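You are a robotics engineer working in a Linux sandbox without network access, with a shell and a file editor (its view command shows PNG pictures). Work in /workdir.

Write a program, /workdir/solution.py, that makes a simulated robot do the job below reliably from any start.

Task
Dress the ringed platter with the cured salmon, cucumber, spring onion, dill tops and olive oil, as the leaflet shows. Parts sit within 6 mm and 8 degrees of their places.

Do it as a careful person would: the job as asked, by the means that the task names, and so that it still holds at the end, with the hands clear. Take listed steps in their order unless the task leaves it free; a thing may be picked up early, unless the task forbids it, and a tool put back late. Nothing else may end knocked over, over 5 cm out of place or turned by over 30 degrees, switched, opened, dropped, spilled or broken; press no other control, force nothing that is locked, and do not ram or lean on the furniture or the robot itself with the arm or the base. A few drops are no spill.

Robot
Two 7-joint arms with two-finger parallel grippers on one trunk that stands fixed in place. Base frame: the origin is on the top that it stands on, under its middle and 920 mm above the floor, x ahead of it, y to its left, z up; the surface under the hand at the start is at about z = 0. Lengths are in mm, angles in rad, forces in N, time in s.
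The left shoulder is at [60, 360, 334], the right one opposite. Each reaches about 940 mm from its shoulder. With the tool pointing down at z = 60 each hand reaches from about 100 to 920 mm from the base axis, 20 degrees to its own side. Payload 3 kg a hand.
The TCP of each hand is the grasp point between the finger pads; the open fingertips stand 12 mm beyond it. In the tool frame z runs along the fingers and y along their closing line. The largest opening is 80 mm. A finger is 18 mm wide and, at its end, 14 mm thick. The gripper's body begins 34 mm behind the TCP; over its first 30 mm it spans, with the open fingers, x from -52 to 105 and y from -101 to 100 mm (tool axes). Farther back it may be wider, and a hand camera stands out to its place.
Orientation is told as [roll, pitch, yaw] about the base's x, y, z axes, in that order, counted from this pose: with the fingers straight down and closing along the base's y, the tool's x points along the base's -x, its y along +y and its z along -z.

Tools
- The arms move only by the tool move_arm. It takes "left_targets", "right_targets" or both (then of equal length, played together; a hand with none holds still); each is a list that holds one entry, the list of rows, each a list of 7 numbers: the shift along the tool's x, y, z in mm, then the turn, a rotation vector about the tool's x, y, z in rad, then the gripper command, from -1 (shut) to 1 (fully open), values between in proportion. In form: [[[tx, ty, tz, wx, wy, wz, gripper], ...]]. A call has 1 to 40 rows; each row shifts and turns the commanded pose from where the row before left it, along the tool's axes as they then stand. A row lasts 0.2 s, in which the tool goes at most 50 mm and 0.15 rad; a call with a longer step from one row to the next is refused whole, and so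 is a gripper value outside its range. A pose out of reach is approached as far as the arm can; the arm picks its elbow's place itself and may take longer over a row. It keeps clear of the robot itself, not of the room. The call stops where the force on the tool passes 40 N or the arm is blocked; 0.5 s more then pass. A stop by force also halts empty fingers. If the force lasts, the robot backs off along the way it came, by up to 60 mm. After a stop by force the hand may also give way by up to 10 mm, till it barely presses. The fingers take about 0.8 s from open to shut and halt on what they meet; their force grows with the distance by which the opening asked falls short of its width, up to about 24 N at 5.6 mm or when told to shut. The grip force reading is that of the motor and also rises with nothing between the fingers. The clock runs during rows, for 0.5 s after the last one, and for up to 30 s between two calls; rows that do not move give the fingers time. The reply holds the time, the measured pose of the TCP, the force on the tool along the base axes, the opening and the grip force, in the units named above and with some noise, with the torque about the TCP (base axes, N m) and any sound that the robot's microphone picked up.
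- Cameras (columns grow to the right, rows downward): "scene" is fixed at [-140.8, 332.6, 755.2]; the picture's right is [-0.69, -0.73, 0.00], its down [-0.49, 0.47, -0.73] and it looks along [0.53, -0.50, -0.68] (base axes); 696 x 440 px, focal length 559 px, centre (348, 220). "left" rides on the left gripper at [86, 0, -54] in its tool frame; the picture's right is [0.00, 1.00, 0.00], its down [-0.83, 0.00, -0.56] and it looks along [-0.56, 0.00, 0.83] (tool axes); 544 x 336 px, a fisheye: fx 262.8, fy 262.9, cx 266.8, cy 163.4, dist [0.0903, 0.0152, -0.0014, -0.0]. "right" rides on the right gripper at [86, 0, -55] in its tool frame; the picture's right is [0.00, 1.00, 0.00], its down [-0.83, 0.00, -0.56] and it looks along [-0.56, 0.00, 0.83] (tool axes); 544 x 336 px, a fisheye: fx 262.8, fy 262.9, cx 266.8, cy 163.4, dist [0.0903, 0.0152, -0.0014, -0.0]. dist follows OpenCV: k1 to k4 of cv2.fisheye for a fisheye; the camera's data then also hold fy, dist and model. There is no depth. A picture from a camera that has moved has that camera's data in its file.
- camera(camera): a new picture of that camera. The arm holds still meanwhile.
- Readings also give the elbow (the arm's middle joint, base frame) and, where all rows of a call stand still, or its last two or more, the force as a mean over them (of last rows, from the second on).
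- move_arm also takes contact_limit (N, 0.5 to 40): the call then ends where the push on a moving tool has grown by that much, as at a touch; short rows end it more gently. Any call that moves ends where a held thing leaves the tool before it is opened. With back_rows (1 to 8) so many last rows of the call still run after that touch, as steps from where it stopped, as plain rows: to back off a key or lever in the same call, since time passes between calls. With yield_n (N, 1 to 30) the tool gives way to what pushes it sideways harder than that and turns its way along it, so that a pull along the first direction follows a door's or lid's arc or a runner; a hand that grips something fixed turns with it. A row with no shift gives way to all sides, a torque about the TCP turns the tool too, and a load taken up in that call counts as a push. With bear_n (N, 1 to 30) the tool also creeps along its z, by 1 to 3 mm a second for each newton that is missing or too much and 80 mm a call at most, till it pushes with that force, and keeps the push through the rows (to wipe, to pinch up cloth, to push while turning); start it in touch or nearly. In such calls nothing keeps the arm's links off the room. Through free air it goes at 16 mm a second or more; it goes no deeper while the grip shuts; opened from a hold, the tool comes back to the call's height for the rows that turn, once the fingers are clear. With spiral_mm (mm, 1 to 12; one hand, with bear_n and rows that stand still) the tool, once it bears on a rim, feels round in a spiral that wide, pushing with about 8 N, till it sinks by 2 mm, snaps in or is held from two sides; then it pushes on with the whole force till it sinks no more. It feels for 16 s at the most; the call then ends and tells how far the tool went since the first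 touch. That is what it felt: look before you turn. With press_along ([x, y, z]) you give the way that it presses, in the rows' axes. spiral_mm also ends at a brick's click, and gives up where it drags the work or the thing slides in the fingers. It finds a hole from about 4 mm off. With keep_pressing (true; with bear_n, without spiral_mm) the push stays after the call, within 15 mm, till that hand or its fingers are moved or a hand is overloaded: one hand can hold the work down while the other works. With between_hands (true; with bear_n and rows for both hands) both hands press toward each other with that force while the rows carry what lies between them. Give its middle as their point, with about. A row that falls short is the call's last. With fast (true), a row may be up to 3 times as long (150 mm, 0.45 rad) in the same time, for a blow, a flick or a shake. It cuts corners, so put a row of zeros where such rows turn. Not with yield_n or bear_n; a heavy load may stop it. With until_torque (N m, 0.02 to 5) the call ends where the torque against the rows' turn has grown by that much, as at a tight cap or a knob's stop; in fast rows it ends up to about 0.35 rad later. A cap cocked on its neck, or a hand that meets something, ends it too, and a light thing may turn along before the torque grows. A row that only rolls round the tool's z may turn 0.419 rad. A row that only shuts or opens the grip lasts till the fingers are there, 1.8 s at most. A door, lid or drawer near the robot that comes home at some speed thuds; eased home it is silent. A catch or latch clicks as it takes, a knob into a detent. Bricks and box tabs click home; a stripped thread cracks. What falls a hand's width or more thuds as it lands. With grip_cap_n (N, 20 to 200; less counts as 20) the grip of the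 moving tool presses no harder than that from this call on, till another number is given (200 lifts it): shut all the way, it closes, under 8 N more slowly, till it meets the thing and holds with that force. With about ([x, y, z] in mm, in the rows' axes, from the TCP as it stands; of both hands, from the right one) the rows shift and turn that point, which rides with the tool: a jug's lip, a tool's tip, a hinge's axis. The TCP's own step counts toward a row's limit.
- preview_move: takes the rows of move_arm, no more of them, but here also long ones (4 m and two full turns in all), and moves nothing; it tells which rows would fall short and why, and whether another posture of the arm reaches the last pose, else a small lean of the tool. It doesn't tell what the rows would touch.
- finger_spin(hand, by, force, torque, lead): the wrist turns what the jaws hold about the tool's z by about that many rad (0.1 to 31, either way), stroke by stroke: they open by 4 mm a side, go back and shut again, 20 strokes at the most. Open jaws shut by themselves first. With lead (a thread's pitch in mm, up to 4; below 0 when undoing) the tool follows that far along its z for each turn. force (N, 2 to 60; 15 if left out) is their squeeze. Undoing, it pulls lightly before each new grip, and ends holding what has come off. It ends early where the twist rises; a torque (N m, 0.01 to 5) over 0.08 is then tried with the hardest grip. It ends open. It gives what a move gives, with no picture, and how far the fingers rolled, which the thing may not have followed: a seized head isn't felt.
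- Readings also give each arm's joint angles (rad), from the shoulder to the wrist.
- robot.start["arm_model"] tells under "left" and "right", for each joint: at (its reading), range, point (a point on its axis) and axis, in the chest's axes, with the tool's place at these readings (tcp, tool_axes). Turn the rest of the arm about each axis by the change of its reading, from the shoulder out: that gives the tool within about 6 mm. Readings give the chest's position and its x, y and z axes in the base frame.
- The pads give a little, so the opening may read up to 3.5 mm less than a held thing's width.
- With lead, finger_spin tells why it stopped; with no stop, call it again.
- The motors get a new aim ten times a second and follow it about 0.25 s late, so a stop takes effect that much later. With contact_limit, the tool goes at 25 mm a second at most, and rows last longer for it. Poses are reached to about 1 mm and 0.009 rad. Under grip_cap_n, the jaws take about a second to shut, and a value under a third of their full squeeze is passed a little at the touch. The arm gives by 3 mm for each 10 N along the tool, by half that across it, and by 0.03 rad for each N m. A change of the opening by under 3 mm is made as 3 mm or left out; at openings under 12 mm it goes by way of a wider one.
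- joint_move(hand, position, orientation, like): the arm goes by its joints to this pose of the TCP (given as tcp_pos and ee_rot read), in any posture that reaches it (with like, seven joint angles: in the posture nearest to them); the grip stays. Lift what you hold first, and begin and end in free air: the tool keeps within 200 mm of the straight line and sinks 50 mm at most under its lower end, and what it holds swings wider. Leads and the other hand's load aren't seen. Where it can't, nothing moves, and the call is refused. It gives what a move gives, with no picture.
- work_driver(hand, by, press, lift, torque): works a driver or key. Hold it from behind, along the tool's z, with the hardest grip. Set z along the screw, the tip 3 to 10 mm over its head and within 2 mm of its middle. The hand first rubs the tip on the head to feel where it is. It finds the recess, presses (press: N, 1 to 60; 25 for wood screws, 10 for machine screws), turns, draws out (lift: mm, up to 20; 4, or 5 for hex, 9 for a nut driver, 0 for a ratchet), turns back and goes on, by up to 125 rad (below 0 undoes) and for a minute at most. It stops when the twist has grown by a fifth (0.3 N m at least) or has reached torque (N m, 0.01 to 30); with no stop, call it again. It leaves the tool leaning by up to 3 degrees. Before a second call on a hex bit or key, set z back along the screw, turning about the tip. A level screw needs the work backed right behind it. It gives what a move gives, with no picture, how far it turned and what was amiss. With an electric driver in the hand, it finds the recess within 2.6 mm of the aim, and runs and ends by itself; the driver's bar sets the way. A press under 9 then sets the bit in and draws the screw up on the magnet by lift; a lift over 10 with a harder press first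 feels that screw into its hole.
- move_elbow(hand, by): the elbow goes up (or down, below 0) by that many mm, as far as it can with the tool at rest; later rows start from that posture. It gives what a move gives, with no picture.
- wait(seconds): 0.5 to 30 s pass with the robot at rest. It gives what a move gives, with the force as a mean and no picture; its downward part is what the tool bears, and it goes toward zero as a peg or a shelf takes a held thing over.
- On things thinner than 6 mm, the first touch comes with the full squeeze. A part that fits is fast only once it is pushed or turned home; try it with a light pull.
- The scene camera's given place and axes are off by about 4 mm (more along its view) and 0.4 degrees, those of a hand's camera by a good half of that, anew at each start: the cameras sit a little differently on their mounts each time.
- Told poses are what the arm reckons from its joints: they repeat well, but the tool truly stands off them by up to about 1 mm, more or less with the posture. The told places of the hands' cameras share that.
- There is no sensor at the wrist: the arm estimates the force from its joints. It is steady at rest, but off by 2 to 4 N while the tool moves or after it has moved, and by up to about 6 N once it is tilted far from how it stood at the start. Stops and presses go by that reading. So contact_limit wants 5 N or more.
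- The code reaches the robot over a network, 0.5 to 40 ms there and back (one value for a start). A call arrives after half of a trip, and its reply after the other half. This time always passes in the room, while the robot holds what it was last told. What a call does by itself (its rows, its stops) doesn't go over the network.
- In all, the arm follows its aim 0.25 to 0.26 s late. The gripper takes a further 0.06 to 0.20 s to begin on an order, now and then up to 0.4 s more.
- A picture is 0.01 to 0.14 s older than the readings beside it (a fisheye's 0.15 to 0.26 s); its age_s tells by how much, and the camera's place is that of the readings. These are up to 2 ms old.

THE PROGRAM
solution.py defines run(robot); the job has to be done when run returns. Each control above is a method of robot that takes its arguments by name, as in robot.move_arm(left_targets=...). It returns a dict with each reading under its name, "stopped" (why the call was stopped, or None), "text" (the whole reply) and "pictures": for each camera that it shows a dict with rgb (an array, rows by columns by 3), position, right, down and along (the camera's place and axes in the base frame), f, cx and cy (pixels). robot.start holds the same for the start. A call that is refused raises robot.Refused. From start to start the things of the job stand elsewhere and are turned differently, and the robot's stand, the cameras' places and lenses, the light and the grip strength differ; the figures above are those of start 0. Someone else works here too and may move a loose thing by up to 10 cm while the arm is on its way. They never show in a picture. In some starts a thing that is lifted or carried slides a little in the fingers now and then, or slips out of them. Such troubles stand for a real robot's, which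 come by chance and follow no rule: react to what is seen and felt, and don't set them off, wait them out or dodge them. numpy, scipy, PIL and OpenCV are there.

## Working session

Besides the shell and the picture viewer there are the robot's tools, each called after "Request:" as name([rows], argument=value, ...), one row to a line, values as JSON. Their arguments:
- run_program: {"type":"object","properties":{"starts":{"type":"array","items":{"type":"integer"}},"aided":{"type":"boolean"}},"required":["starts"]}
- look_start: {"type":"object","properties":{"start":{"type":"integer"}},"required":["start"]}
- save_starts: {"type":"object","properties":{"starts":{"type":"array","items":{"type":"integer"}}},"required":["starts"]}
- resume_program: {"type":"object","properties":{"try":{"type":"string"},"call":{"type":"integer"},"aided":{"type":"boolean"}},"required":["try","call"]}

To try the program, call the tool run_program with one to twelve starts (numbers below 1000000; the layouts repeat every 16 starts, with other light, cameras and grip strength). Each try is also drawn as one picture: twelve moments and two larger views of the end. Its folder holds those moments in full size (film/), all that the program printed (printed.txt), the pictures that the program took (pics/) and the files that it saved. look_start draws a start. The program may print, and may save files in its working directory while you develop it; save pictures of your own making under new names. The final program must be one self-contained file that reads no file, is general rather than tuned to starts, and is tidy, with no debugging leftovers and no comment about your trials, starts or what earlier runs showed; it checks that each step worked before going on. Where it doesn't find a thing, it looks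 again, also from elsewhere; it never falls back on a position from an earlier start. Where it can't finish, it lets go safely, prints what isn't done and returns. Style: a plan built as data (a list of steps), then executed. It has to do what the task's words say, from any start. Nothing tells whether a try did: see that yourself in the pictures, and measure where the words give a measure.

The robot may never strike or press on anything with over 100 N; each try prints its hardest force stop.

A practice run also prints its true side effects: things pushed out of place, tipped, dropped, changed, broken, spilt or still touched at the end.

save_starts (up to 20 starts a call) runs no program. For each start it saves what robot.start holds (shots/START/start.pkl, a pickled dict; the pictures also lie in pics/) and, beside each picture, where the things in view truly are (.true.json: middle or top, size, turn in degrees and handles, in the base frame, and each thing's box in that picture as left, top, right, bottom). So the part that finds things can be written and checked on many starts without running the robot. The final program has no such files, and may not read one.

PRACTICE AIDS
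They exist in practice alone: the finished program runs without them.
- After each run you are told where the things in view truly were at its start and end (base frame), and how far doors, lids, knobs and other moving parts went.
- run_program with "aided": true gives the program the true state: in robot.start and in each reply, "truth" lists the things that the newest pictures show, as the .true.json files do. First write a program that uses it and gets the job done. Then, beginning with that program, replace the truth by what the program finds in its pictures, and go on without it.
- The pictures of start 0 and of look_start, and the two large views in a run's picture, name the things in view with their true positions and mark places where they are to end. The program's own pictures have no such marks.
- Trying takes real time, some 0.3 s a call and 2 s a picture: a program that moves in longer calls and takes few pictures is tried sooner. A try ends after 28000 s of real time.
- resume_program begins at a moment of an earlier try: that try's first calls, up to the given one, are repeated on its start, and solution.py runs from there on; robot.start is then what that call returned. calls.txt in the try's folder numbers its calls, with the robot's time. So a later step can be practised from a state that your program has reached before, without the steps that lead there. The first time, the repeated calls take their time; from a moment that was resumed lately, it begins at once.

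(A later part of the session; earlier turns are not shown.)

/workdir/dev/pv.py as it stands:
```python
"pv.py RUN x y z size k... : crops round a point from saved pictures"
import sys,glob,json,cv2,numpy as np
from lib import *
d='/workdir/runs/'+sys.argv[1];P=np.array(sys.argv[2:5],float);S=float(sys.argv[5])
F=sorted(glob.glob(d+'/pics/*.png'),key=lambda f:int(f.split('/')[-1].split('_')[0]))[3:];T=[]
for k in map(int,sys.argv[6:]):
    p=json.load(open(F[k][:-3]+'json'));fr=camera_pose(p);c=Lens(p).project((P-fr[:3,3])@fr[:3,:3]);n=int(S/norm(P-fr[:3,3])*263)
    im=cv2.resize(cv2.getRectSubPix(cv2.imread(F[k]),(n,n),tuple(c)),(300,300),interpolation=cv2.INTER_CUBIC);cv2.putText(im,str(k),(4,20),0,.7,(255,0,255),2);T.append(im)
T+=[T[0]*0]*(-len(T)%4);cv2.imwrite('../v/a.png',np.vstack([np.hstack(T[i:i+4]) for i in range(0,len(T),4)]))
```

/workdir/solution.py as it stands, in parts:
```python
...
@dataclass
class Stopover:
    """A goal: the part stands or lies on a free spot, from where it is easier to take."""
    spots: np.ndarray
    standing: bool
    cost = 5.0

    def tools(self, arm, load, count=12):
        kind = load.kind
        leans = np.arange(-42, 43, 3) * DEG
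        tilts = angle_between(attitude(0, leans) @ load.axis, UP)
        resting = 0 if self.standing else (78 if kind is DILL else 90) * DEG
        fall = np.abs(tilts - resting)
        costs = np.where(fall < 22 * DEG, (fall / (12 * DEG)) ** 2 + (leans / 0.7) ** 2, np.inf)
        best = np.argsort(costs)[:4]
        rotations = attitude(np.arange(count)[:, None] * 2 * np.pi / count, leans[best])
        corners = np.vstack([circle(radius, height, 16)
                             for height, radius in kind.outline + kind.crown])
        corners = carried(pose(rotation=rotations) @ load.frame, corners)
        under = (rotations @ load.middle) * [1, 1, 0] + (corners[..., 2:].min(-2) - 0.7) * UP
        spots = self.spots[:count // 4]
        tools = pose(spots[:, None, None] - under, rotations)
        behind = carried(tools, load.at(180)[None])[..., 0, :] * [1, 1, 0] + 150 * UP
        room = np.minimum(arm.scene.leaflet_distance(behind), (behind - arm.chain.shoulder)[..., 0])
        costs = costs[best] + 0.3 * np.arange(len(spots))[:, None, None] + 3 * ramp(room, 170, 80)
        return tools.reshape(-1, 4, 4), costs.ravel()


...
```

Request:
run_program(starts=[304,305,306,308,309,311,317,318], aided=true)

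```text
start 304: the program ran to its end; ended at 2793 s after 2177 calls; force stops 0; side effects: none; picture: runs/085_start304/film.png
truly, at the start (base frame, mm): ringed platter middle [350.0, -220.0, 7.0], turned -90.0 degrees; cucumber cup middle [212.0, 59.0, 21.0], turned -90.0 degrees; salmon roll middle [254.0, -463.0, 23.0], turned -114.0 degrees; dill top middle [574.0, 72.0, 6.0], turned 127.0 degrees; cucumber ribbon curl middle [411.0, 10.0, 14.0], turned 14.0 degrees; spring onion brush middle [495.0, 38.0, 37.0], turned -90.0 degrees; cucumber cup middle [322.0, -66.0, 17.0], turned -176.0 degrees; salmon roll middle [186.0, -335.0, 14.0], turned 8.0 degrees; dill top middle [501.0, -139.0, 6.0], turned 79.0 degrees; cucumber ribbon curl middle [193.0, -112.0, 19.0], turned 158.0 degrees; spring onion brush middle [495.0, -26.0, 37.0], turned -90.0 degrees; cucumber cup middle [181.0, -247.0, 13.0], turned 95.0 degrees; salmon roll middle [469.0, -391.0, 15.0], turned 18.0 degrees; dill top middle [493.0, -328.0, 6.0], turned 35.0 degrees; cucumber ribbon curl middle [345.0, -1.0, 14.0], turned 5.0 degrees; spring onion brush middle [495.0, -90.0, 37.0], turned -90.0 degrees
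truly, at the end (base frame, mm): ringed platter middle [350.0, -220.0, 7.0], turned -90.0 degrees; cucumber cup middle [318.0, -161.0, 22.0], turned -158.0 degrees; salmon roll middle [316.0, -278.0, 33.0], turned 16.0 degrees; dill top middle [315.0, -283.0, 54.0], turned -83.0 degrees; cucumber ribbon curl middle [387.0, -282.0, 23.0], turned 13.0 degrees; spring onion brush middle [387.0, -272.0, 42.0], turned -139.0 degrees; cucumber cup middle [418.0, -217.0, 22.0], turned -178.0 degrees; salmon roll middle [318.0, -161.0, 33.0], turned -166.0 degrees; dill top middle [412.0, -218.0, 54.0], turned -93.0 degrees; cucumber ribbon curl middle [283.0, -222.0, 23.0], turned -110.0 degrees; spring onion brush middle [283.0, -222.0, 41.0], turned 79.0 degrees; cucumber cup middle [317.0, -277.0, 22.0], turned 57.0 degrees; salmon roll middle [417.0, -218.0, 33.0], turned 29.0 degrees; dill top middle [318.0, -161.0, 54.0], turned 158.0 degrees; cucumber ribbon curl middle [383.0, -161.0, 23.0], turned -3.0 degrees; spring onion brush middle [384.0, -162.0, 41.0], turned -95.0 degrees
the cucumber cup on ring 3: the fingers found nothing to hold
the spring onion brush on ring 6: it stopped 49 mm above its seat
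the spring onion brush on ring 6: it has shifted in the fingers
411 views 3086 s

start 305: the program ran to its end; ended at 2095 s after 1574 calls; force stops 0; side effects: none; picture: runs/085_start305/film.png
truly, at the start (base frame, mm): ringed platter middle [350.0, -120.0, 7.0], turned -90.0 degrees; cucumber cup middle [175.0, -95.0, 13.0], turned -100.0 degrees; salmon roll middle [248.0, -438.0, 15.0], turned 76.0 degrees; dill top middle [548.0, 189.0, 6.0], turned 168.0 degrees; cucumber ribbon curl middle [273.0, 159.0, 22.0], turned -90.0 degrees; spring onion brush middle [495.0, 138.0, 37.0], turned -90.0 degrees; cucumber cup middle [190.0, 149.0, 21.0], turned -101.0 degrees; salmon roll middle [203.0, -200.0, 15.0], turned -179.0 degrees; dill top middle [393.0, 139.0, 6.0], turned 6.0 degrees; cucumber ribbon curl middle [337.0, 94.0, 14.0], turned -174.0 degrees; spring onion brush middle [495.0, 74.0, 37.0], turned -90.0 degrees; cucumber cup middle [420.0, 41.0, 13.0], turned -56.0 degrees; salmon roll middle [242.0, -323.0, 23.0], turned -83.0 degrees; dill top middle [512.0, -203.0, 6.0], turned -102.0 degrees; cucumber ribbon curl middle [378.0, -281.0, 22.0], turned 80.0 degrees; spring onion brush middle [495.0, 10.0, 37.0], turned -90.0 degrees
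truly, at the end (base frame, mm): ringed platter middle [350.0, -120.0, 7.0], turned -90.0 degrees; cucumber cup middle [319.0, -61.0, 22.0], turned 180.0 degrees; salmon roll middle [317.0, -180.0, 33.0], turned -80.0 degrees; dill top middle [323.0, -179.0, 53.0], turned 77.0 degrees; cucumber ribbon curl middle [384.0, -179.0, 23.0], turned -110.0 degrees; spring onion brush middle [385.0, -139.0, 33.0], turned 165.0 degrees; cucumber cup middle [318.0, -178.0, 22.0], turned -142.0 degrees; salmon roll middle [418.0, -119.0, 33.0], turned -151.0 degrees; dill top middle [314.0, -63.0, 54.0], turned -150.0 degrees; cucumber ribbon curl middle [384.0, -62.0, 23.0], turned -126.0 degrees; spring onion brush middle [283.0, -121.0, 41.0], turned -98.0 degrees; cucumber cup middle [418.0, -118.0, 22.0], turned -48.0 degrees; salmon roll middle [319.0, -63.0, 33.0], turned -32.0 degrees; dill top middle [416.0, -123.0, 54.0], turned -98.0 degrees; cucumber ribbon curl middle [282.0, -121.0, 23.0], turned 68.0 degrees; spring onion brush middle [384.0, -62.0, 41.0], turned -69.0 degrees
the spring onion brush on ring 6: it has slipped out of the fingers
the spring onion brush on ring 6: no hand can take the spring onion brush where it is
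the spring onion brush on ring 6: no hand can take the spring onion brush where it is
307 views 2220 s

start 306: the program ran to its end; ended at 2047 s after 1456 calls; force stops 0; side effects: none; picture: runs/085_start306/film.png
truly, at the start (base frame, mm): ringed platter middle [350.0, -70.0, 7.0], turned -90.0 degrees; cucumber cup middle [212.0, 209.0, 21.0], turned -90.0 degrees; salmon roll middle [175.0, -121.0, 15.0], turned 57.0 degrees; dill top middle [621.0, 189.0, 6.0], turned -107.0 degrees; cucumber ribbon curl middle [189.0, -42.0, 14.0], turned 118.0 degrees; spring onion brush middle [477.0, 207.0, 37.0], turned -88.0 degrees; cucumber cup middle [380.0, 193.0, 13.0], turned -138.0 degrees; salmon roll middle [413.0, -228.0, 14.0], turned -81.0 degrees; dill top middle [504.0, -18.0, 6.0], turned 155.0 degrees; cucumber ribbon curl middle [273.0, 145.0, 22.0], turned -20.0 degrees; spring onion brush middle [479.0, 143.0, 37.0], turned -88.0 degrees; cucumber cup middle [212.0, 81.0, 21.0], turned -40.0 degrees; salmon roll middle [495.0, -94.0, 15.0], turned 44.0 degrees; dill top middle [504.0, -151.0, 6.0], turned -12.0 degrees; cucumber ribbon curl middle [273.0, 81.0, 22.0], turned 50.0 degrees; spring onion brush middle [481.0, 79.0, 37.0], turned -88.0 degrees
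truly, at the end (base frame, mm): ringed platter middle [350.0, -70.0, 7.0], turned -90.0 degrees; cucumber cup middle [318.0, -129.0, 22.0], turned 45.0 degrees; salmon roll middle [316.0, -9.0, 33.0], turned 96.0 degrees; dill top middle [312.0, -12.0, 54.0], turned -110.0 degrees; cucumber ribbon curl middle [281.0, -70.0, 23.0], turned 48.0 degrees; spring onion brush middle [365.0, -106.0, 42.0], turned -140.0 degrees; cucumber cup middle [317.0, -8.0, 22.0], turned -143.0 degrees; salmon roll middle [320.0, -129.0, 33.0], turned 155.0 degrees; dill top middle [415.0, -71.0, 54.0], turned -139.0 degrees; cucumber ribbon curl middle [383.0, -129.0, 23.0], turned -20.0 degrees; spring onion brush middle [282.0, -70.0, 41.0], turned -100.0 degrees; cucumber cup middle [421.0, -70.0, 22.0], turned -81.0 degrees; salmon roll middle [420.0, -70.0, 33.0], turned 57.0 degrees; dill top middle [321.0, -63.0, 22.0], turned 165.0 degrees; cucumber ribbon curl middle [383.0, -10.0, 23.0], turned 57.0 degrees; spring onion brush middle [384.0, -11.0, 41.0], turned -104.0 degrees
the spring onion brush on ring 6: it has slipped out of the fingers
the dill top on ring 1: it has slipped out of the fingers
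the dill top on ring 3: it has slipped out of the fingers
298 views 2257 s

start 308: the program ran to its end; ended at 2168 s after 1564 calls; force stops 0; side effects: none; picture: runs/085_start308/film.png
truly, at the start (base frame, mm): ringed platter middle [350.0, -120.0, 7.0], turned -90.0 degrees; cucumber cup middle [212.0, 159.0, 21.0], turned -90.0 degrees; salmon roll middle [172.0, -257.0, 15.0], turned -176.0 degrees; dill top middle [630.0, 136.0, 6.0], turned -85.0 degrees; cucumber ribbon curl middle [379.0, 67.0, 14.0], turned -179.0 degrees; spring onion brush middle [495.0, 138.0, 37.0], turned -90.0 degrees; cucumber cup middle [212.0, 95.0, 21.0], turned -65.0 degrees; salmon roll middle [184.0, -403.0, 15.0], turned 93.0 degrees; dill top middle [518.0, -60.0, 6.0], turned 107.0 degrees; cucumber ribbon curl middle [189.0, -140.0, 14.0], turned -68.0 degrees; spring onion brush middle [495.0, 74.0, 37.0], turned -90.0 degrees; cucumber cup middle [183.0, 3.0, 21.0], turned -160.0 degrees; salmon roll middle [271.0, -439.0, 15.0], turned 116.0 degrees; dill top middle [442.0, 192.0, 6.0], turned -34.0 degrees; cucumber ribbon curl middle [311.0, 50.0, 20.0], turned -58.0 degrees; spring onion brush middle [495.0, 10.0, 37.0], turned -90.0 degrees
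truly, at the end (base frame, mm): ringed platter middle [350.0, -120.0, 7.0], turned -90.0 degrees; cucumber cup middle [318.0, -179.0, 22.0], turned -124.0 degrees; salmon roll middle [421.0, -119.0, 33.0], turned -44.0 degrees; dill top middle [321.0, -57.0, 53.0], turned 97.0 degrees; cucumber ribbon curl middle [383.0, -61.0, 23.0], turned -169.0 degrees; spring onion brush middle [411.0, -155.0, 18.0], turned 54.0 degrees; cucumber cup middle [319.0, -61.0, 22.0], turned -90.0 degrees; salmon roll middle [318.0, -62.0, 33.0], turned 63.0 degrees; dill top middle [465.0, -184.0, 6.0], turned -61.0 degrees; cucumber ribbon curl middle [283.0, -120.0, 23.0], turned -22.0 degrees; spring onion brush middle [283.0, -120.0, 41.0], turned -99.0 degrees; cucumber cup middle [419.0, -119.0, 22.0], turned 113.0 degrees; salmon roll middle [320.0, -178.0, 33.0], turned -180.0 degrees; dill top middle [416.0, -120.0, 54.0], turned -139.0 degrees; cucumber ribbon curl middle [383.0, -178.0, 23.0], turned 125.0 degrees; spring onion brush middle [383.0, -60.0, 41.0], turned -89.0 degrees
the olive oil dish on the middle ring: the olive oil dish is not where it was
the spring onion brush on ring 6: it has slipped out of the fingers
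the spring onion brush on ring 6: no hand can take the spring onion brush where it is
313 views 2321 s

start 309: the program ran to its end; ended at 2136 s after 1588 calls; force stops 0; side effects: none; picture: runs/085_start309/film.png
truly, at the start (base frame, mm): ringed platter middle [350.0, -120.0, 7.0], turned -90.0 degrees; cucumber cup middle [363.0, 144.0, 13.0], turned 175.0 degrees; salmon roll middle [179.0, -99.0, 15.0], turned 8.0 degrees; dill top middle [428.0, 150.0, 6.0], turned -105.0 degrees; cucumber ribbon curl middle [409.0, 71.0, 14.0], turned 41.0 degrees; spring onion brush middle [495.0, 138.0, 37.0], turned -90.0 degrees; cucumber cup middle [191.0, 129.0, 21.0], turned 127.0 degrees; salmon roll middle [176.0, -186.0, 15.0], turned -40.0 degrees; dill top middle [591.0, 118.0, 6.0], turned 120.0 degrees; cucumber ribbon curl middle [273.0, 95.0, 22.0], turned -20.0 degrees; spring onion brush middle [495.0, 74.0, 37.0], turned -90.0 degrees; cucumber cup middle [212.0, 31.0, 21.0], turned -40.0 degrees; salmon roll middle [514.0, -208.0, 15.0], turned 169.0 degrees; dill top middle [443.0, -309.0, 6.0], turned -94.0 degrees; cucumber ribbon curl middle [273.0, 31.0, 22.0], turned 50.0 degrees; spring onion brush middle [495.0, 10.0, 37.0], turned -90.0 degrees
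truly, at the end (base frame, mm): ringed platter middle [350.0, -120.0, 7.0], turned -90.0 degrees; cucumber cup middle [319.0, -61.0, 22.0], turned -172.0 degrees; salmon roll middle [316.0, -178.0, 33.0], turned -24.0 degrees; dill top middle [319.0, -59.0, 54.0], turned 96.0 degrees; cucumber ribbon curl middle [384.0, -61.0, 23.0], turned 46.0 degrees; spring onion brush middle [383.0, -180.0, 41.0], turned -155.0 degrees; cucumber cup middle [317.0, -177.0, 22.0], turned 87.0 degrees; salmon roll middle [319.0, -63.0, 33.0], turned -13.0 degrees; dill top middle [315.0, -182.0, 54.0], turned -101.0 degrees; cucumber ribbon curl middle [383.0, -180.0, 23.0], turned -74.0 degrees; spring onion brush middle [283.0, -121.0, 41.0], turned -80.0 degrees; cucumber cup middle [420.0, -118.0, 22.0], turned -76.0 degrees; salmon roll middle [419.0, -119.0, 33.0], turned -174.0 degrees; dill top middle [414.0, -120.0, 54.0], turned -139.0 degrees; cucumber ribbon curl middle [282.0, -121.0, 23.0], turned 44.0 degrees; spring onion brush middle [384.0, -62.0, 41.0], turned -85.0 degrees
the salmon roll on ring 3: the salmon roll is not where it was
the spring onion brush on ring 6: it has shifted in the fingers
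the dill top on ring 1: it has slipped out of the fingers
299 views 2378 s

start 311: the program ran to its end; ended at 2561 s after 1880 calls; force stops 0; side effects: none; picture: runs/085_start311/film.png
truly, at the start (base frame, mm): ringed platter middle [350.0, -120.0, 7.0], turned -90.0 degrees; cucumber cup middle [212.0, 159.0, 21.0], turned -90.0 degrees; salmon roll middle [425.0, -298.0, 14.0], turned 92.0 degrees; dill top middle [506.0, 168.0, 41.0], turned -94.0 degrees; cucumber ribbon curl middle [341.0, 154.0, 14.0], turned -17.0 degrees; spring onion brush middle [506.0, 139.0, 37.0], turned -93.0 degrees; cucumber cup middle [212.0, 95.0, 21.0], turned -65.0 degrees; salmon roll middle [498.0, -376.0, 15.0], turned 55.0 degrees; dill top middle [434.0, 158.0, 6.0], turned 5.0 degrees; cucumber ribbon curl middle [418.0, 63.0, 14.0], turned -52.0 degrees; spring onion brush middle [503.0, 76.0, 37.0], turned -93.0 degrees; cucumber cup middle [187.0, -82.0, 13.0], turned -96.0 degrees; salmon roll middle [502.0, -220.0, 15.0], turned -72.0 degrees; dill top middle [598.0, 103.0, 6.0], turned -131.0 degrees; cucumber ribbon curl middle [175.0, -183.0, 14.0], turned 128.0 degrees; spring onion brush middle [499.0, 12.0, 37.0], turned -93.0 degrees
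truly, at the end (base frame, mm): ringed platter middle [350.0, -120.0, 7.0], turned -90.0 degrees; cucumber cup middle [315.0, -177.0, 22.0], turned -137.0 degrees; salmon roll middle [315.0, -60.0, 33.0], turned 108.0 degrees; dill top middle [315.0, -63.0, 54.0], turned -81.0 degrees; cucumber ribbon curl middle [381.0, -176.0, 23.0], turned -56.0 degrees; spring onion brush middle [671.0, 182.0, 7.0], turned -64.0 degrees; cucumber cup middle [316.0, -59.0, 22.0], turned -53.0 degrees; salmon roll middle [315.0, -178.0, 33.0], turned 58.0 degrees; dill top middle [416.0, -121.0, 54.0], turned -161.0 degrees; cucumber ribbon curl middle [384.0, -61.0, 23.0], turned -6.0 degrees; spring onion brush middle [281.0, -120.0, 41.0], turned -122.0 degrees; cucumber cup middle [420.0, -120.0, 22.0], turned -78.0 degrees; salmon roll middle [418.0, -120.0, 33.0], turned -65.0 degrees; dill top middle [315.0, -183.0, 54.0], turned -57.0 degrees; cucumber ribbon curl middle [281.0, -119.0, 23.0], turned -43.0 degrees; spring onion brush middle [384.0, -62.0, 41.0], turned -81.0 degrees
the spring onion brush on ring 6: it has slipped out of the fingers
the spring onion brush on ring 6: no hand can take the spring onion brush where it is
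the spring onion brush on ring 6: it does not come to lie handy
346 views 2630 s

start 317: the program ran to its end; ended at 2172 s after 1626 calls; force stops 0; side effects: none; picture: runs/085_start317/film.png
truly, at the start (base frame, mm): ringed platter middle [350.0, -120.0, 7.0], turned -90.0 degrees; cucumber cup middle [212.0, 159.0, 21.0], turned -90.0 degrees; salmon roll middle [183.0, -313.0, 23.0], turned -119.0 degrees; dill top middle [596.0, 86.0, 6.0], turned 79.0 degrees; cucumber ribbon curl middle [420.0, 134.0, 14.0], turned 51.0 degrees; spring onion brush middle [495.0, 138.0, 37.0], turned -90.0 degrees; cucumber cup middle [212.0, 95.0, 21.0], turned -65.0 degrees; salmon roll middle [426.0, -305.0, 15.0], turned 102.0 degrees; dill top middle [339.0, 148.0, 6.0], turned 43.0 degrees; cucumber ribbon curl middle [394.0, 53.0, 14.0], turned -173.0 degrees; spring onion brush middle [495.0, 74.0, 37.0], turned -90.0 degrees; cucumber cup middle [189.0, -72.0, 13.0], turned -80.0 degrees; salmon roll middle [512.0, -102.0, 15.0], turned 33.0 degrees; dill top middle [612.0, 193.0, 6.0], turned 138.0 degrees; cucumber ribbon curl middle [320.0, 43.0, 18.0], turned -99.0 degrees; spring onion brush middle [495.0, 10.0, 37.0], turned -90.0 degrees
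truly, at the end (base frame, mm): ringed platter middle [350.0, -120.0, 7.0], turned -90.0 degrees; cucumber cup middle [318.0, -60.0, 22.0], turned -121.0 degrees; salmon roll middle [317.0, -178.0, 33.0], turned -179.0 degrees; dill top middle [421.0, -117.0, 54.0], turned 57.0 degrees; cucumber ribbon curl middle [385.0, -179.0, 23.0], turned 31.0 degrees; spring onion brush middle [366.0, -148.0, 19.0], turned -37.0 degrees; cucumber cup middle [319.0, -178.0, 22.0], turned -103.0 degrees; salmon roll middle [317.0, -61.0, 33.0], turned 142.0 degrees; dill top middle [314.0, -61.0, 54.0], turned 164.0 degrees; cucumber ribbon curl middle [383.0, -61.0, 23.0], turned 174.0 degrees; spring onion brush middle [281.0, -119.0, 41.0], turned -84.0 degrees; cucumber cup middle [421.0, -120.0, 22.0], turned -93.0 degrees; salmon roll middle [420.0, -120.0, 33.0], turned 61.0 degrees; dill top middle [312.0, -178.0, 54.0], turned -150.0 degrees; cucumber ribbon curl middle [282.0, -120.0, 23.0], turned -104.0 degrees; spring onion brush middle [383.0, -60.0, 41.0], turned -84.0 degrees
the cucumber cup on ring 3: the cucumber cup is not where it was
the spring onion brush on ring 6: it does not sit in its place
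the spring onion brush on ring 6: no hand can take the spring onion brush where it is
313 views 2344 s

start 318: the program ran to its end; ended at 2371 s after 1753 calls; force stops 0; side effects: none; picture: runs/085_start318/film.png
truly, at the start (base frame, mm): ringed platter middle [350.0, -170.0, 7.0], turned -90.0 degrees; cucumber cup middle [212.0, 109.0, 21.0], turned -90.0 degrees; salmon roll middle [171.0, -335.0, 15.0], turned 32.0 degrees; dill top middle [537.0, 42.0, 6.0], turned -31.0 degrees; cucumber ribbon curl middle [273.0, 109.0, 22.0], turned -90.0 degrees; spring onion brush middle [495.0, 88.0, 37.0], turned -90.0 degrees; cucumber cup middle [176.0, -6.0, 21.0], turned 72.0 degrees; salmon roll middle [180.0, -445.0, 15.0], turned 158.0 degrees; dill top middle [680.0, 84.0, 6.0], turned -67.0 degrees; cucumber ribbon curl middle [321.0, 10.0, 18.0], turned -15.0 degrees; spring onion brush middle [495.0, 24.0, 37.0], turned -90.0 degrees; cucumber cup middle [411.0, 39.0, 13.0], turned -31.0 degrees; salmon roll middle [360.0, -433.0, 23.0], turned -172.0 degrees; dill top middle [454.0, 135.0, 6.0], turned 173.0 degrees; cucumber ribbon curl middle [178.0, -157.0, 14.0], turned -107.0 degrees; spring onion brush middle [495.0, -40.0, 37.0], turned -90.0 degrees
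truly, at the end (base frame, mm): ringed platter middle [350.0, -170.0, 7.0], turned -90.0 degrees; cucumber cup middle [316.0, -226.0, 22.0], turned 68.0 degrees; salmon roll middle [319.0, -111.0, 33.0], turned 83.0 degrees; dill top middle [416.0, -169.0, 54.0], turned 179.0 degrees; cucumber ribbon curl middle [383.0, -229.0, 23.0], turned -148.0 degrees; spring onion brush middle [383.0, -229.0, 41.0], turned -115.0 degrees; cucumber cup middle [319.0, -110.0, 22.0], turned 70.0 degrees; salmon roll middle [315.0, -228.0, 33.0], turned -166.0 degrees; dill top middle [313.0, -232.0, 54.0], turned -101.0 degrees; cucumber ribbon curl middle [385.0, -112.0, 23.0], turned 0.0 degrees; spring onion brush middle [282.0, -171.0, 41.0], turned 100.0 degrees; cucumber cup middle [421.0, -170.0, 22.0], turned -40.0 degrees; salmon roll middle [420.0, -171.0, 33.0], turned -128.0 degrees; dill top middle [317.0, -107.0, 54.0], turned 128.0 degrees; cucumber ribbon curl middle [282.0, -171.0, 23.0], turned -82.0 degrees; spring onion brush middle [384.0, -112.0, 41.0], turned -85.0 degrees
the olive oil dish on the middle ring: the fingers met something on their way to the olive oil dish
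the spring onion brush on ring 6: it has shifted in the fingers
the dill top on ring 1: it has slipped out of the fingers
327 views 2536 s
```

```bash
cd /workdir/dev; cp final_084.py ../solution.py; for s in 304 305 306 308 309 311 317 318; do echo "#### $s"; sed -n '/DROP the spring/,$p' ../runs/085_start$s/dev.txt | grep "DROP\|PRINT\|STEM\|^.*plan \|inspect" | sed 's/spring onion brush/onion/g; s/the dill top on ring/D/; s/the onion on ring/O/; s/Stopover/So/; s/it has slipped out of the fingers/slip/; s/ where it is//; s/  */ /g' | cut -d' ' -f3- | cut -c1-88 | awk '{k=$2 $3 $4 $5 $6 $7 $8; if(k!=p) print; p=k}' > /tmp/s$s.txt; wc -l /tmp/s$s.txt; done; cat /tmp/s305.txt /tmp/s306.txt /tmp/s308.txt
```

```text
#### 304
51 /tmp/s304.txt
#### 305
39 /tmp/s305.txt
#### 306
32 /tmp/s306.txt
#### 308
46 /tmp/s308.txt
#### 309
29 /tmp/s309.txt
#### 311
58 /tmp/s311.txt
#### 317
41 /tmp/s317.txt
#### 318
37 /tmp/s318.txt
v152 DROP O 6
v154 PRINT O 6: slip
v165 inspect rush [ 383.9 -144.8 34.8] t118 | err [-0.1 0.2 -0.2] T119 n 16
v165 PRINT O 6: no hand can take the onion
v168 inspect rush [ 384.1 -145.1 35.1] t118 | err [ 0.1 -0.1 0.1] T119 n 16
v168 PRINT O 6: no hand can take the onion
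v171 inspect rush [ 383.9 -144.8 35. ] t118 | err [-0.1 0.2 0. ] T119 n 16
v171 PRINT O 6: no hand can take the onion
v174 inspect rush [ 384.1 -145. 34.9] t118 | err [ 0.1 -0. -0.1] T119 n 16
v174 PRINT O 6: no hand can take the onion
v180 inspect top [ 512.9 -204.2 9.5] t78 | err [ 0.9 -1.2 3.5] T78 n 16
v180 plan left Seat cost 3.5 lean 24 axis -54 h 58 off 4 w 32.8
v184 DROP D 1
v186 PRINT D 1: slip
v200 inspect top [ 344.6 -141.7 42.1] t144 | err [-3.4 0.3 -1.9] T143 n 16
v200 plan right SoFalse cost 8.9 lean 42 axis -102 h 25 off 8 w 4.0
v202 STEM taken F 2.8 | err [-2.4 0.1 -1.2] T143
v205 inspect top [240.8 64.6 15.6] t80 | err [ 2.8 0.6 -2.4] T80 n 16
v205 plan right Seat cost 4.6 lean 32 axis -48 h 61 off 4 w 32.8
v221 inspect top [393.5 139.9 9.6] t78 | err [0.5 0.9 3.6] T78 n 16
v221 plan right Seat cost 3.8 lean 36 axis -42 h 61 off 4 w 32.8
v225 DROP D 3
v227 PRINT D 3: slip
v241 inspect top [288.5 -23.7 14.9] t67 | err [-0.5 1.3 2.9] T68 n 16
v241 plan right SoFalse cost 9.1 lean -17 axis -75 h 58 off 2 w 34.8
v245 inspect top [241.5 71.3 16.9] t78 | err [1.5 0.3 2.9] T78 n 16
v245 plan right Seat cost 4.0 lean 42 axis -36 h 61 off 4 w 32.8
v261 inspect top [546.7 188.6 10.1] t77 | err [-1.3 -0.4 4.1] T78 n 16
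v261 plan left Seat cost 2.9 lean 29 axis -48 h 61 off 2 w 32.8
v265 DROP D 5
v267 PRINT D 5: slip
v281 inspect top [ 208.1 -232. 9.7] t77 | err [-1.9 1. -2.3] T78 n 16
v281 plan left Seat cost 4.9 lean 24 axis -54 h 61 off 4 w 32.8
v285 PRINT D 5: it has shifted in the fingers
v294 inspect top [241.1 66.9 16.6] t78 | err [ 2.1 -0.1 -3.4] T78 n 16
v294 plan left Seat cost 3.3 lean 30 axis -48 h 61 off 4 w 32.8
v307 PRINT Not done: O 6
v307 PRINT May not sit true: D 5
v307 PRINT 307 views 2220 s
v161 DROP O 6
v163 PRINT O 6: slip
v173 inspect top [502.7 -18.6 9.6] t77 | err [-1.3 -0.6 3.6] T78 n 16
v173 plan right SoFalse cost 7.2 lean 8 axis 82 h 58 off 2 w 34.8
v177 inspect top [ 462.2 -339.8 9.7] t77 | err [0.2 1.2 3.7] T78 n 16
v177 plan right Seat cost 2.9 lean 35 axis -42 h 58 off 4 w 32.8
v181 DROP D 1
v183 PRINT D 1: slip
v197 inspect top [ 467.7 -139.5 9.6] t78 | err [ 0.7 -0.5 3.6] T78 n 16
v197 plan right SoFalse cost 7.1 lean 0 axis 72 h 58 off 2 w 34.8
v201 inspect top [ 464.3 -337. 9.4] t78 | err [0.3 0. 3.4] T78 n 16
v201 plan right Seat cost 3.4 lean 36 axis -42 h 58 off 4 w 32.8
v217 inspect top [ 505.3 -150.5 9.5] t78 | err [1.3 0.5 3.5] T78 n 16
v217 plan right SoFalse cost 7.5 lean -0 axis -73 h 58 off 2 w 34.8
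v221 inspect top [ 465.2 -337.3 10.1] t77 | err [ 0.2 -0.3 4.1] T78 n 16
v221 plan right Seat cost 3.1 lean 41 axis -36 h 58 off 4 w 32.8
v225 DROP D 3
v227 PRINT D 3: slip
v241 inspect top [621.5 188.7 10.4] t77 | err [ 0.5 -0.3 4.4] T78 n 16
v241 plan right Seat cost 6.6 lean 47 axis -30 h 69 off 2 w 32.8
v271 inspect top [323.7 -66. 20.2] t82 | err [ 2.7 -3. -1.8] T82 n 16
v271 PRINT D 5: no hand can take the dill top
v277 inspect top [325.6 -59.4 18.6] t85 | err [ 4.6 3.6 -3.4] T82 n 16
v277 PRINT D 5: no hand can take the dill top
v283 inspect top [323.7 -66. 18.3] t86 | err [ 2.7 -3. -3.7] T82 n 16
v283 PRINT D 5: no hand can take the dill top
v289 inspect top [323. -65.6 20.7] t83 | err [ 2. -2.6 -1.3] T82 n 16
v289 PRINT D 5: no hand can take the dill top
v295 inspect top [325.1 -59.6 19.4] t85 | err [ 4.1 3.4 -2.6] T82 n 16
v295 PRINT D 5: no hand can take the dill top
v298 PRINT Not done: D 5
v298 PRINT 298 views 2257 s
v163 DROP O 6
v165 PRINT O 6: slip
v176 inspect rush [ 411.8 -156.3 18.8] t90 | err [ 0.8 -1.3 0.8] T92 n 16
v176 PRINT O 6: no hand can take the onion
v179 inspect rush [ 411.9 -156.3 17.9] t92 | err [ 0.9 -1.3 -0.1] T92 n 16
v179 PRINT O 6: no hand can take the onion
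v182 inspect rush [ 411.8 -156.4 18.4] t91 | err [ 0.8 -1.4 0.4] T92 n 16
v182 PRINT O 6: no hand can take the onion
v185 inspect rush [ 411.6 -156.4 17.4] t92 | err [ 0.6 -1.4 -0.6] T92 n 16
v185 PRINT O 6: no hand can take the onion
v191 inspect top [518.2 -60.1 9. ] t77 | err [ 0.2 -0.1 3. ] T78 n 16
v191 plan right SoFalse cost 6.0 lean -0 axis -76 h 58 off 2 w 34.8
v195 inspect top [240.9 65.5 16.9] t77 | err [-0.1 0.5 2.9] T78 n 16
v195 plan right Seat cost 3.1 lean 35 axis -42 h 58 off 4 w 32.8
v199 DROP D 1
v201 PRINT D 1: slip
v215 inspect top [ 466.6 -185.6 9.2] t78 | err [ 1.6 -1.6 3.2] T78 n 16
v215 PRINT D 1: no hand can take the dill top
v221 inspect top [443. 192.5 9.5] t78 | err [1. 0.5 3.5] T78 n 16
v221 plan right SoFalse cost 6.3 lean -8 axis 68 h 59 off 2 w 34.8
v225 inspect top [238.9 66.6 16.7] t78 | err [ 2.9 -0.4 2.7] T78 n 16
v225 plan right Seat cost 3.4 lean 42 axis -36 h 58 off 4 w 32.8
v241 inspect top [631.5 134. 8. ] t78 | err [ 1.5 -2. 2. ] T78 n 16
v241 plan left SoFalse cost 9.9 lean -24 axis -97 h 58 off 4 w 34.8
v245 inspect top [242.9 62.6 17. ] t77 | err [-0.1 0.6 3. ] T78 n 16
v245 plan right Seat cost 3.8 lean 35 axis -42 h 61 off 4 w 32.8
v249 DROP D 3
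v251 PRINT D 3: slip
v265 inspect top [ 314.1 -107.9 44.1] t109 | err [ 2.1 -0.9 -2.9] T109 n 16
v265 plan right SoFalse cost 9.7 lean 5 axis 114 h 22 off 6 w 4.0
v267 STEM taken F 3.8 | err [ 1.7 -1.4 -0.8] T103
v270 inspect top [239.1 66.7 16.4] t78 | err [ 3.1 -1.3 -3.6] T78 n 16
v270 plan right Seat cost 3.9 lean 36 axis -42 h 61 off 4 w 32.8
v286 inspect top [ 466.6 -185.6 9.2] t78 | err [ 1.6 -1.6 3.2] T78 n 16
v286 PRINT D 5: no hand can take the dill top
v292 inspect top [ 466.5 -185.9 9. ] t79 | err [ 1.5 -1.9 3. ] T78 n 16
v292 PRINT D 5: no hand can take the dill top
v298 inspect top [ 466.6 -185.4 8.5] t78 | err [ 1.6 -1.4 2.5] T78 n 16
v298 PRINT D 5: no hand can take the dill top
v304 inspect top [ 466.6 -185.7 9.5] t78 | err [ 1.6 -1.7 3.5] T78 n 16
v304 PRINT D 5: no hand can take the dill top
v310 inspect top [ 466.5 -185.8 8.9] t79 | err [ 1.5 -1.8 2.9] T78 n 16
v310 PRINT D 5: no hand can take the dill top
v313 PRINT Not done: O 6
v313 PRINT Not done: D 5
v313 PRINT 313 views 2321 s
```

```bash
cd /workdir/dev; for s in 304 311 317; do echo "# $s"; sed '/inspect top/,$d' /tmp/s$s.txt | cut -c1-70; grep "Not done\|May not" /tmp/s$s.txt; done;  sed -n '/DROP the spring/,/== the dill/p' ../runs/085_start306/dev.txt | cut -c1-170; python3 pv.py 085_start306 375 -120 40 120 164 165 166 297; cp ../v/a.png ../v/b.png;  python3 pv.py 085_start304 387 -277 40 120 408 409 410 407; python3 -c "
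import cv2,numpy as np
cv2.imwrite('../v/a.png',np.vstack([cv2.imread('../v/b.png'),cv2.imread('../v/a.png')]))"
```

```text
# 304
v173 DROP O 6
v186 PRINT O 6: it stopped 49 mm above its seat
v197 PRINT O 6: it has shifted in the fingers
v202 GONE rush [ 474. -482.9 9. ] t89 inspect
v202 inspect None None n 15
v411 PRINT Not done: O 6
v411 PRINT May not sit true: D 3
# 311
v161 DROP O 6
v163 PRINT O 6: slip
v174 inspect rush [ 351.4 -194.8 18.2] t89 | err [ 0.4 -0.8 0.2] T90 n
v174 PRINT O 6: no hand can take the onion
v177 inspect rush [ 351.7 -194.1 18.1] t88 | err [ 0.7 -0.1 0.1] T90 n
v177 plan left SoFalse cost 9.7 lean 2 axis -90 h 31 off 12 w 65
v181 inspect rush [670.8 180.4 7. ] t89 | err [-0.2 0.4 0. ] T89 n 16
v181 plan left SoFalse cost 7.0 lean -1 axis -90 h 48 off 8 w 12.8
v185 inspect rush [672.2 183.1 6.9] t89 | err [ 0.2 1.1 -0.1] T88 n 16
v185 plan left SoFalse cost 7.0 lean -1 axis -90 h 48 off 8 w 12.8
v189 inspect rush [671.4 184.3 7.4] t88 | err [0.4 0.3 0.4] T89 n 16
v189 plan left SoFalse cost 6.8 lean -2 axis -90 h 48 off 8 w 12.8
v190 PRINT O 6: it does not come to lie handy
v193 inspect rush [671.9 183.6 7.1] t88 | err [-0.1 0.6 0.1] T88 n 16
v193 plan left SoFalse cost 6.9 lean -2 axis -90 h 48 off 8 w 12.8
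v197 inspect rush [671.2 182.5 6.7] t88 | err [ 0.2 0.5 -0.3] T88 n 16
v197 plan left SoFalse cost 7.1 lean -2 axis -90 h 48 off 8 w 12.8
v201 inspect rush [671.2 182.2 7.1] t88 | err [0.2 0.2 0.1] T88 n 16
v201 plan left SoFalse cost 6.9 lean -2 axis -90 h 48 off 8 w 12.8
v205 inspect rush [672.4 182.2 6.9] t88 | err [ 0.4 0.2 -0.1] T88 n 16
v205 plan left SoFalse cost 7.0 lean -2 axis -90 h 48 off 8 w 12.8
v206 PRINT O 6: it does not come to lie handy
v209 inspect rush [671. 182.8 7. ] t88 | err [-0. 0.8 -0. ] T88 n 16
v209 plan left SoFalse cost 7.0 lean -2 axis -90 h 48 off 8 w 12.8
v213 inspect rush [672.9 182.9 6.7] t89 | err [-0.1 0.9 -0.3] T88 n 16
v213 plan left SoFalse cost 7.1 lean -1 axis -90 h 48 off 8 w 12.8
v217 inspect rush [671.7 183. 6.9] t89 | err [ 0.7 1. -0.1] T88 n 16
v217 plan left SoFalse cost 7.0 lean -1 axis -90 h 48 off 8 w 12.8
v221 inspect rush [671.9 183.2 6.8] t88 | err [-0.1 0.2 -0.2] T88 n 16
v221 plan left SoFalse cost 7.0 lean -2 axis -90 h 48 off 8 w 12.8
v222 PRINT O 6: it does not come to lie handy
v346 PRINT Not done: O 6
# 317
v156 DROP O 6
v167 PRINT O 6: it does not sit in its place
v173 inspect None None n 16
v176 inspect rush [ 367.6 -148.4 18.9] t90 | err [ 1.6 -0.4 -0.1] T88 
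v176 PRINT O 6: no hand can take the onion
v179 inspect rush [ 367.2 -148.1 18.7] t90 | err [ 1.2 -0.1 -0.3] T88 
v179 PRINT O 6: no hand can take the onion
v182 inspect rush [ 368.4 -146.7 18.6] t94 | err [ 2.4 1.3 -0.4] T88 n
v182 PRINT O 6: no hand can take the onion
v185 inspect rush [ 367.1 -148.4 19.2] t88 | err [ 1.1 -0.4 0.2] T88 n
v185 PRINT O 6: no hand can take the onion
v313 PRINT Not done: O 6
v313 PRINT May not sit true: D 3
  1026 v161 DROP the spring onion brush on ring 6
  1031 v162 GONE rush [ 382.5 -130.1   76.2] t0 has_grip
  1033 v163 GONE rush [ 382.5 -130.1   76.1] t0 has_grip
  1035 v163   setback in deliver it has slipped out of the fingers
  1035 v163 PRINT the spring onion brush on ring 6: it has slipped out of the fingers
  1037 v164 GONE rush [ 383.2 -129.3   97. ] t1 has_grip
  1058 v167  fit measure_seated moved [0.9 3.6 0. ] 0 deg a0.59 rush [ 383.9 -126.1   41. ] t0 | err [ 17.9 -21.1  -1. ] T91
  1058 v167 == the dill top on ring 1
```

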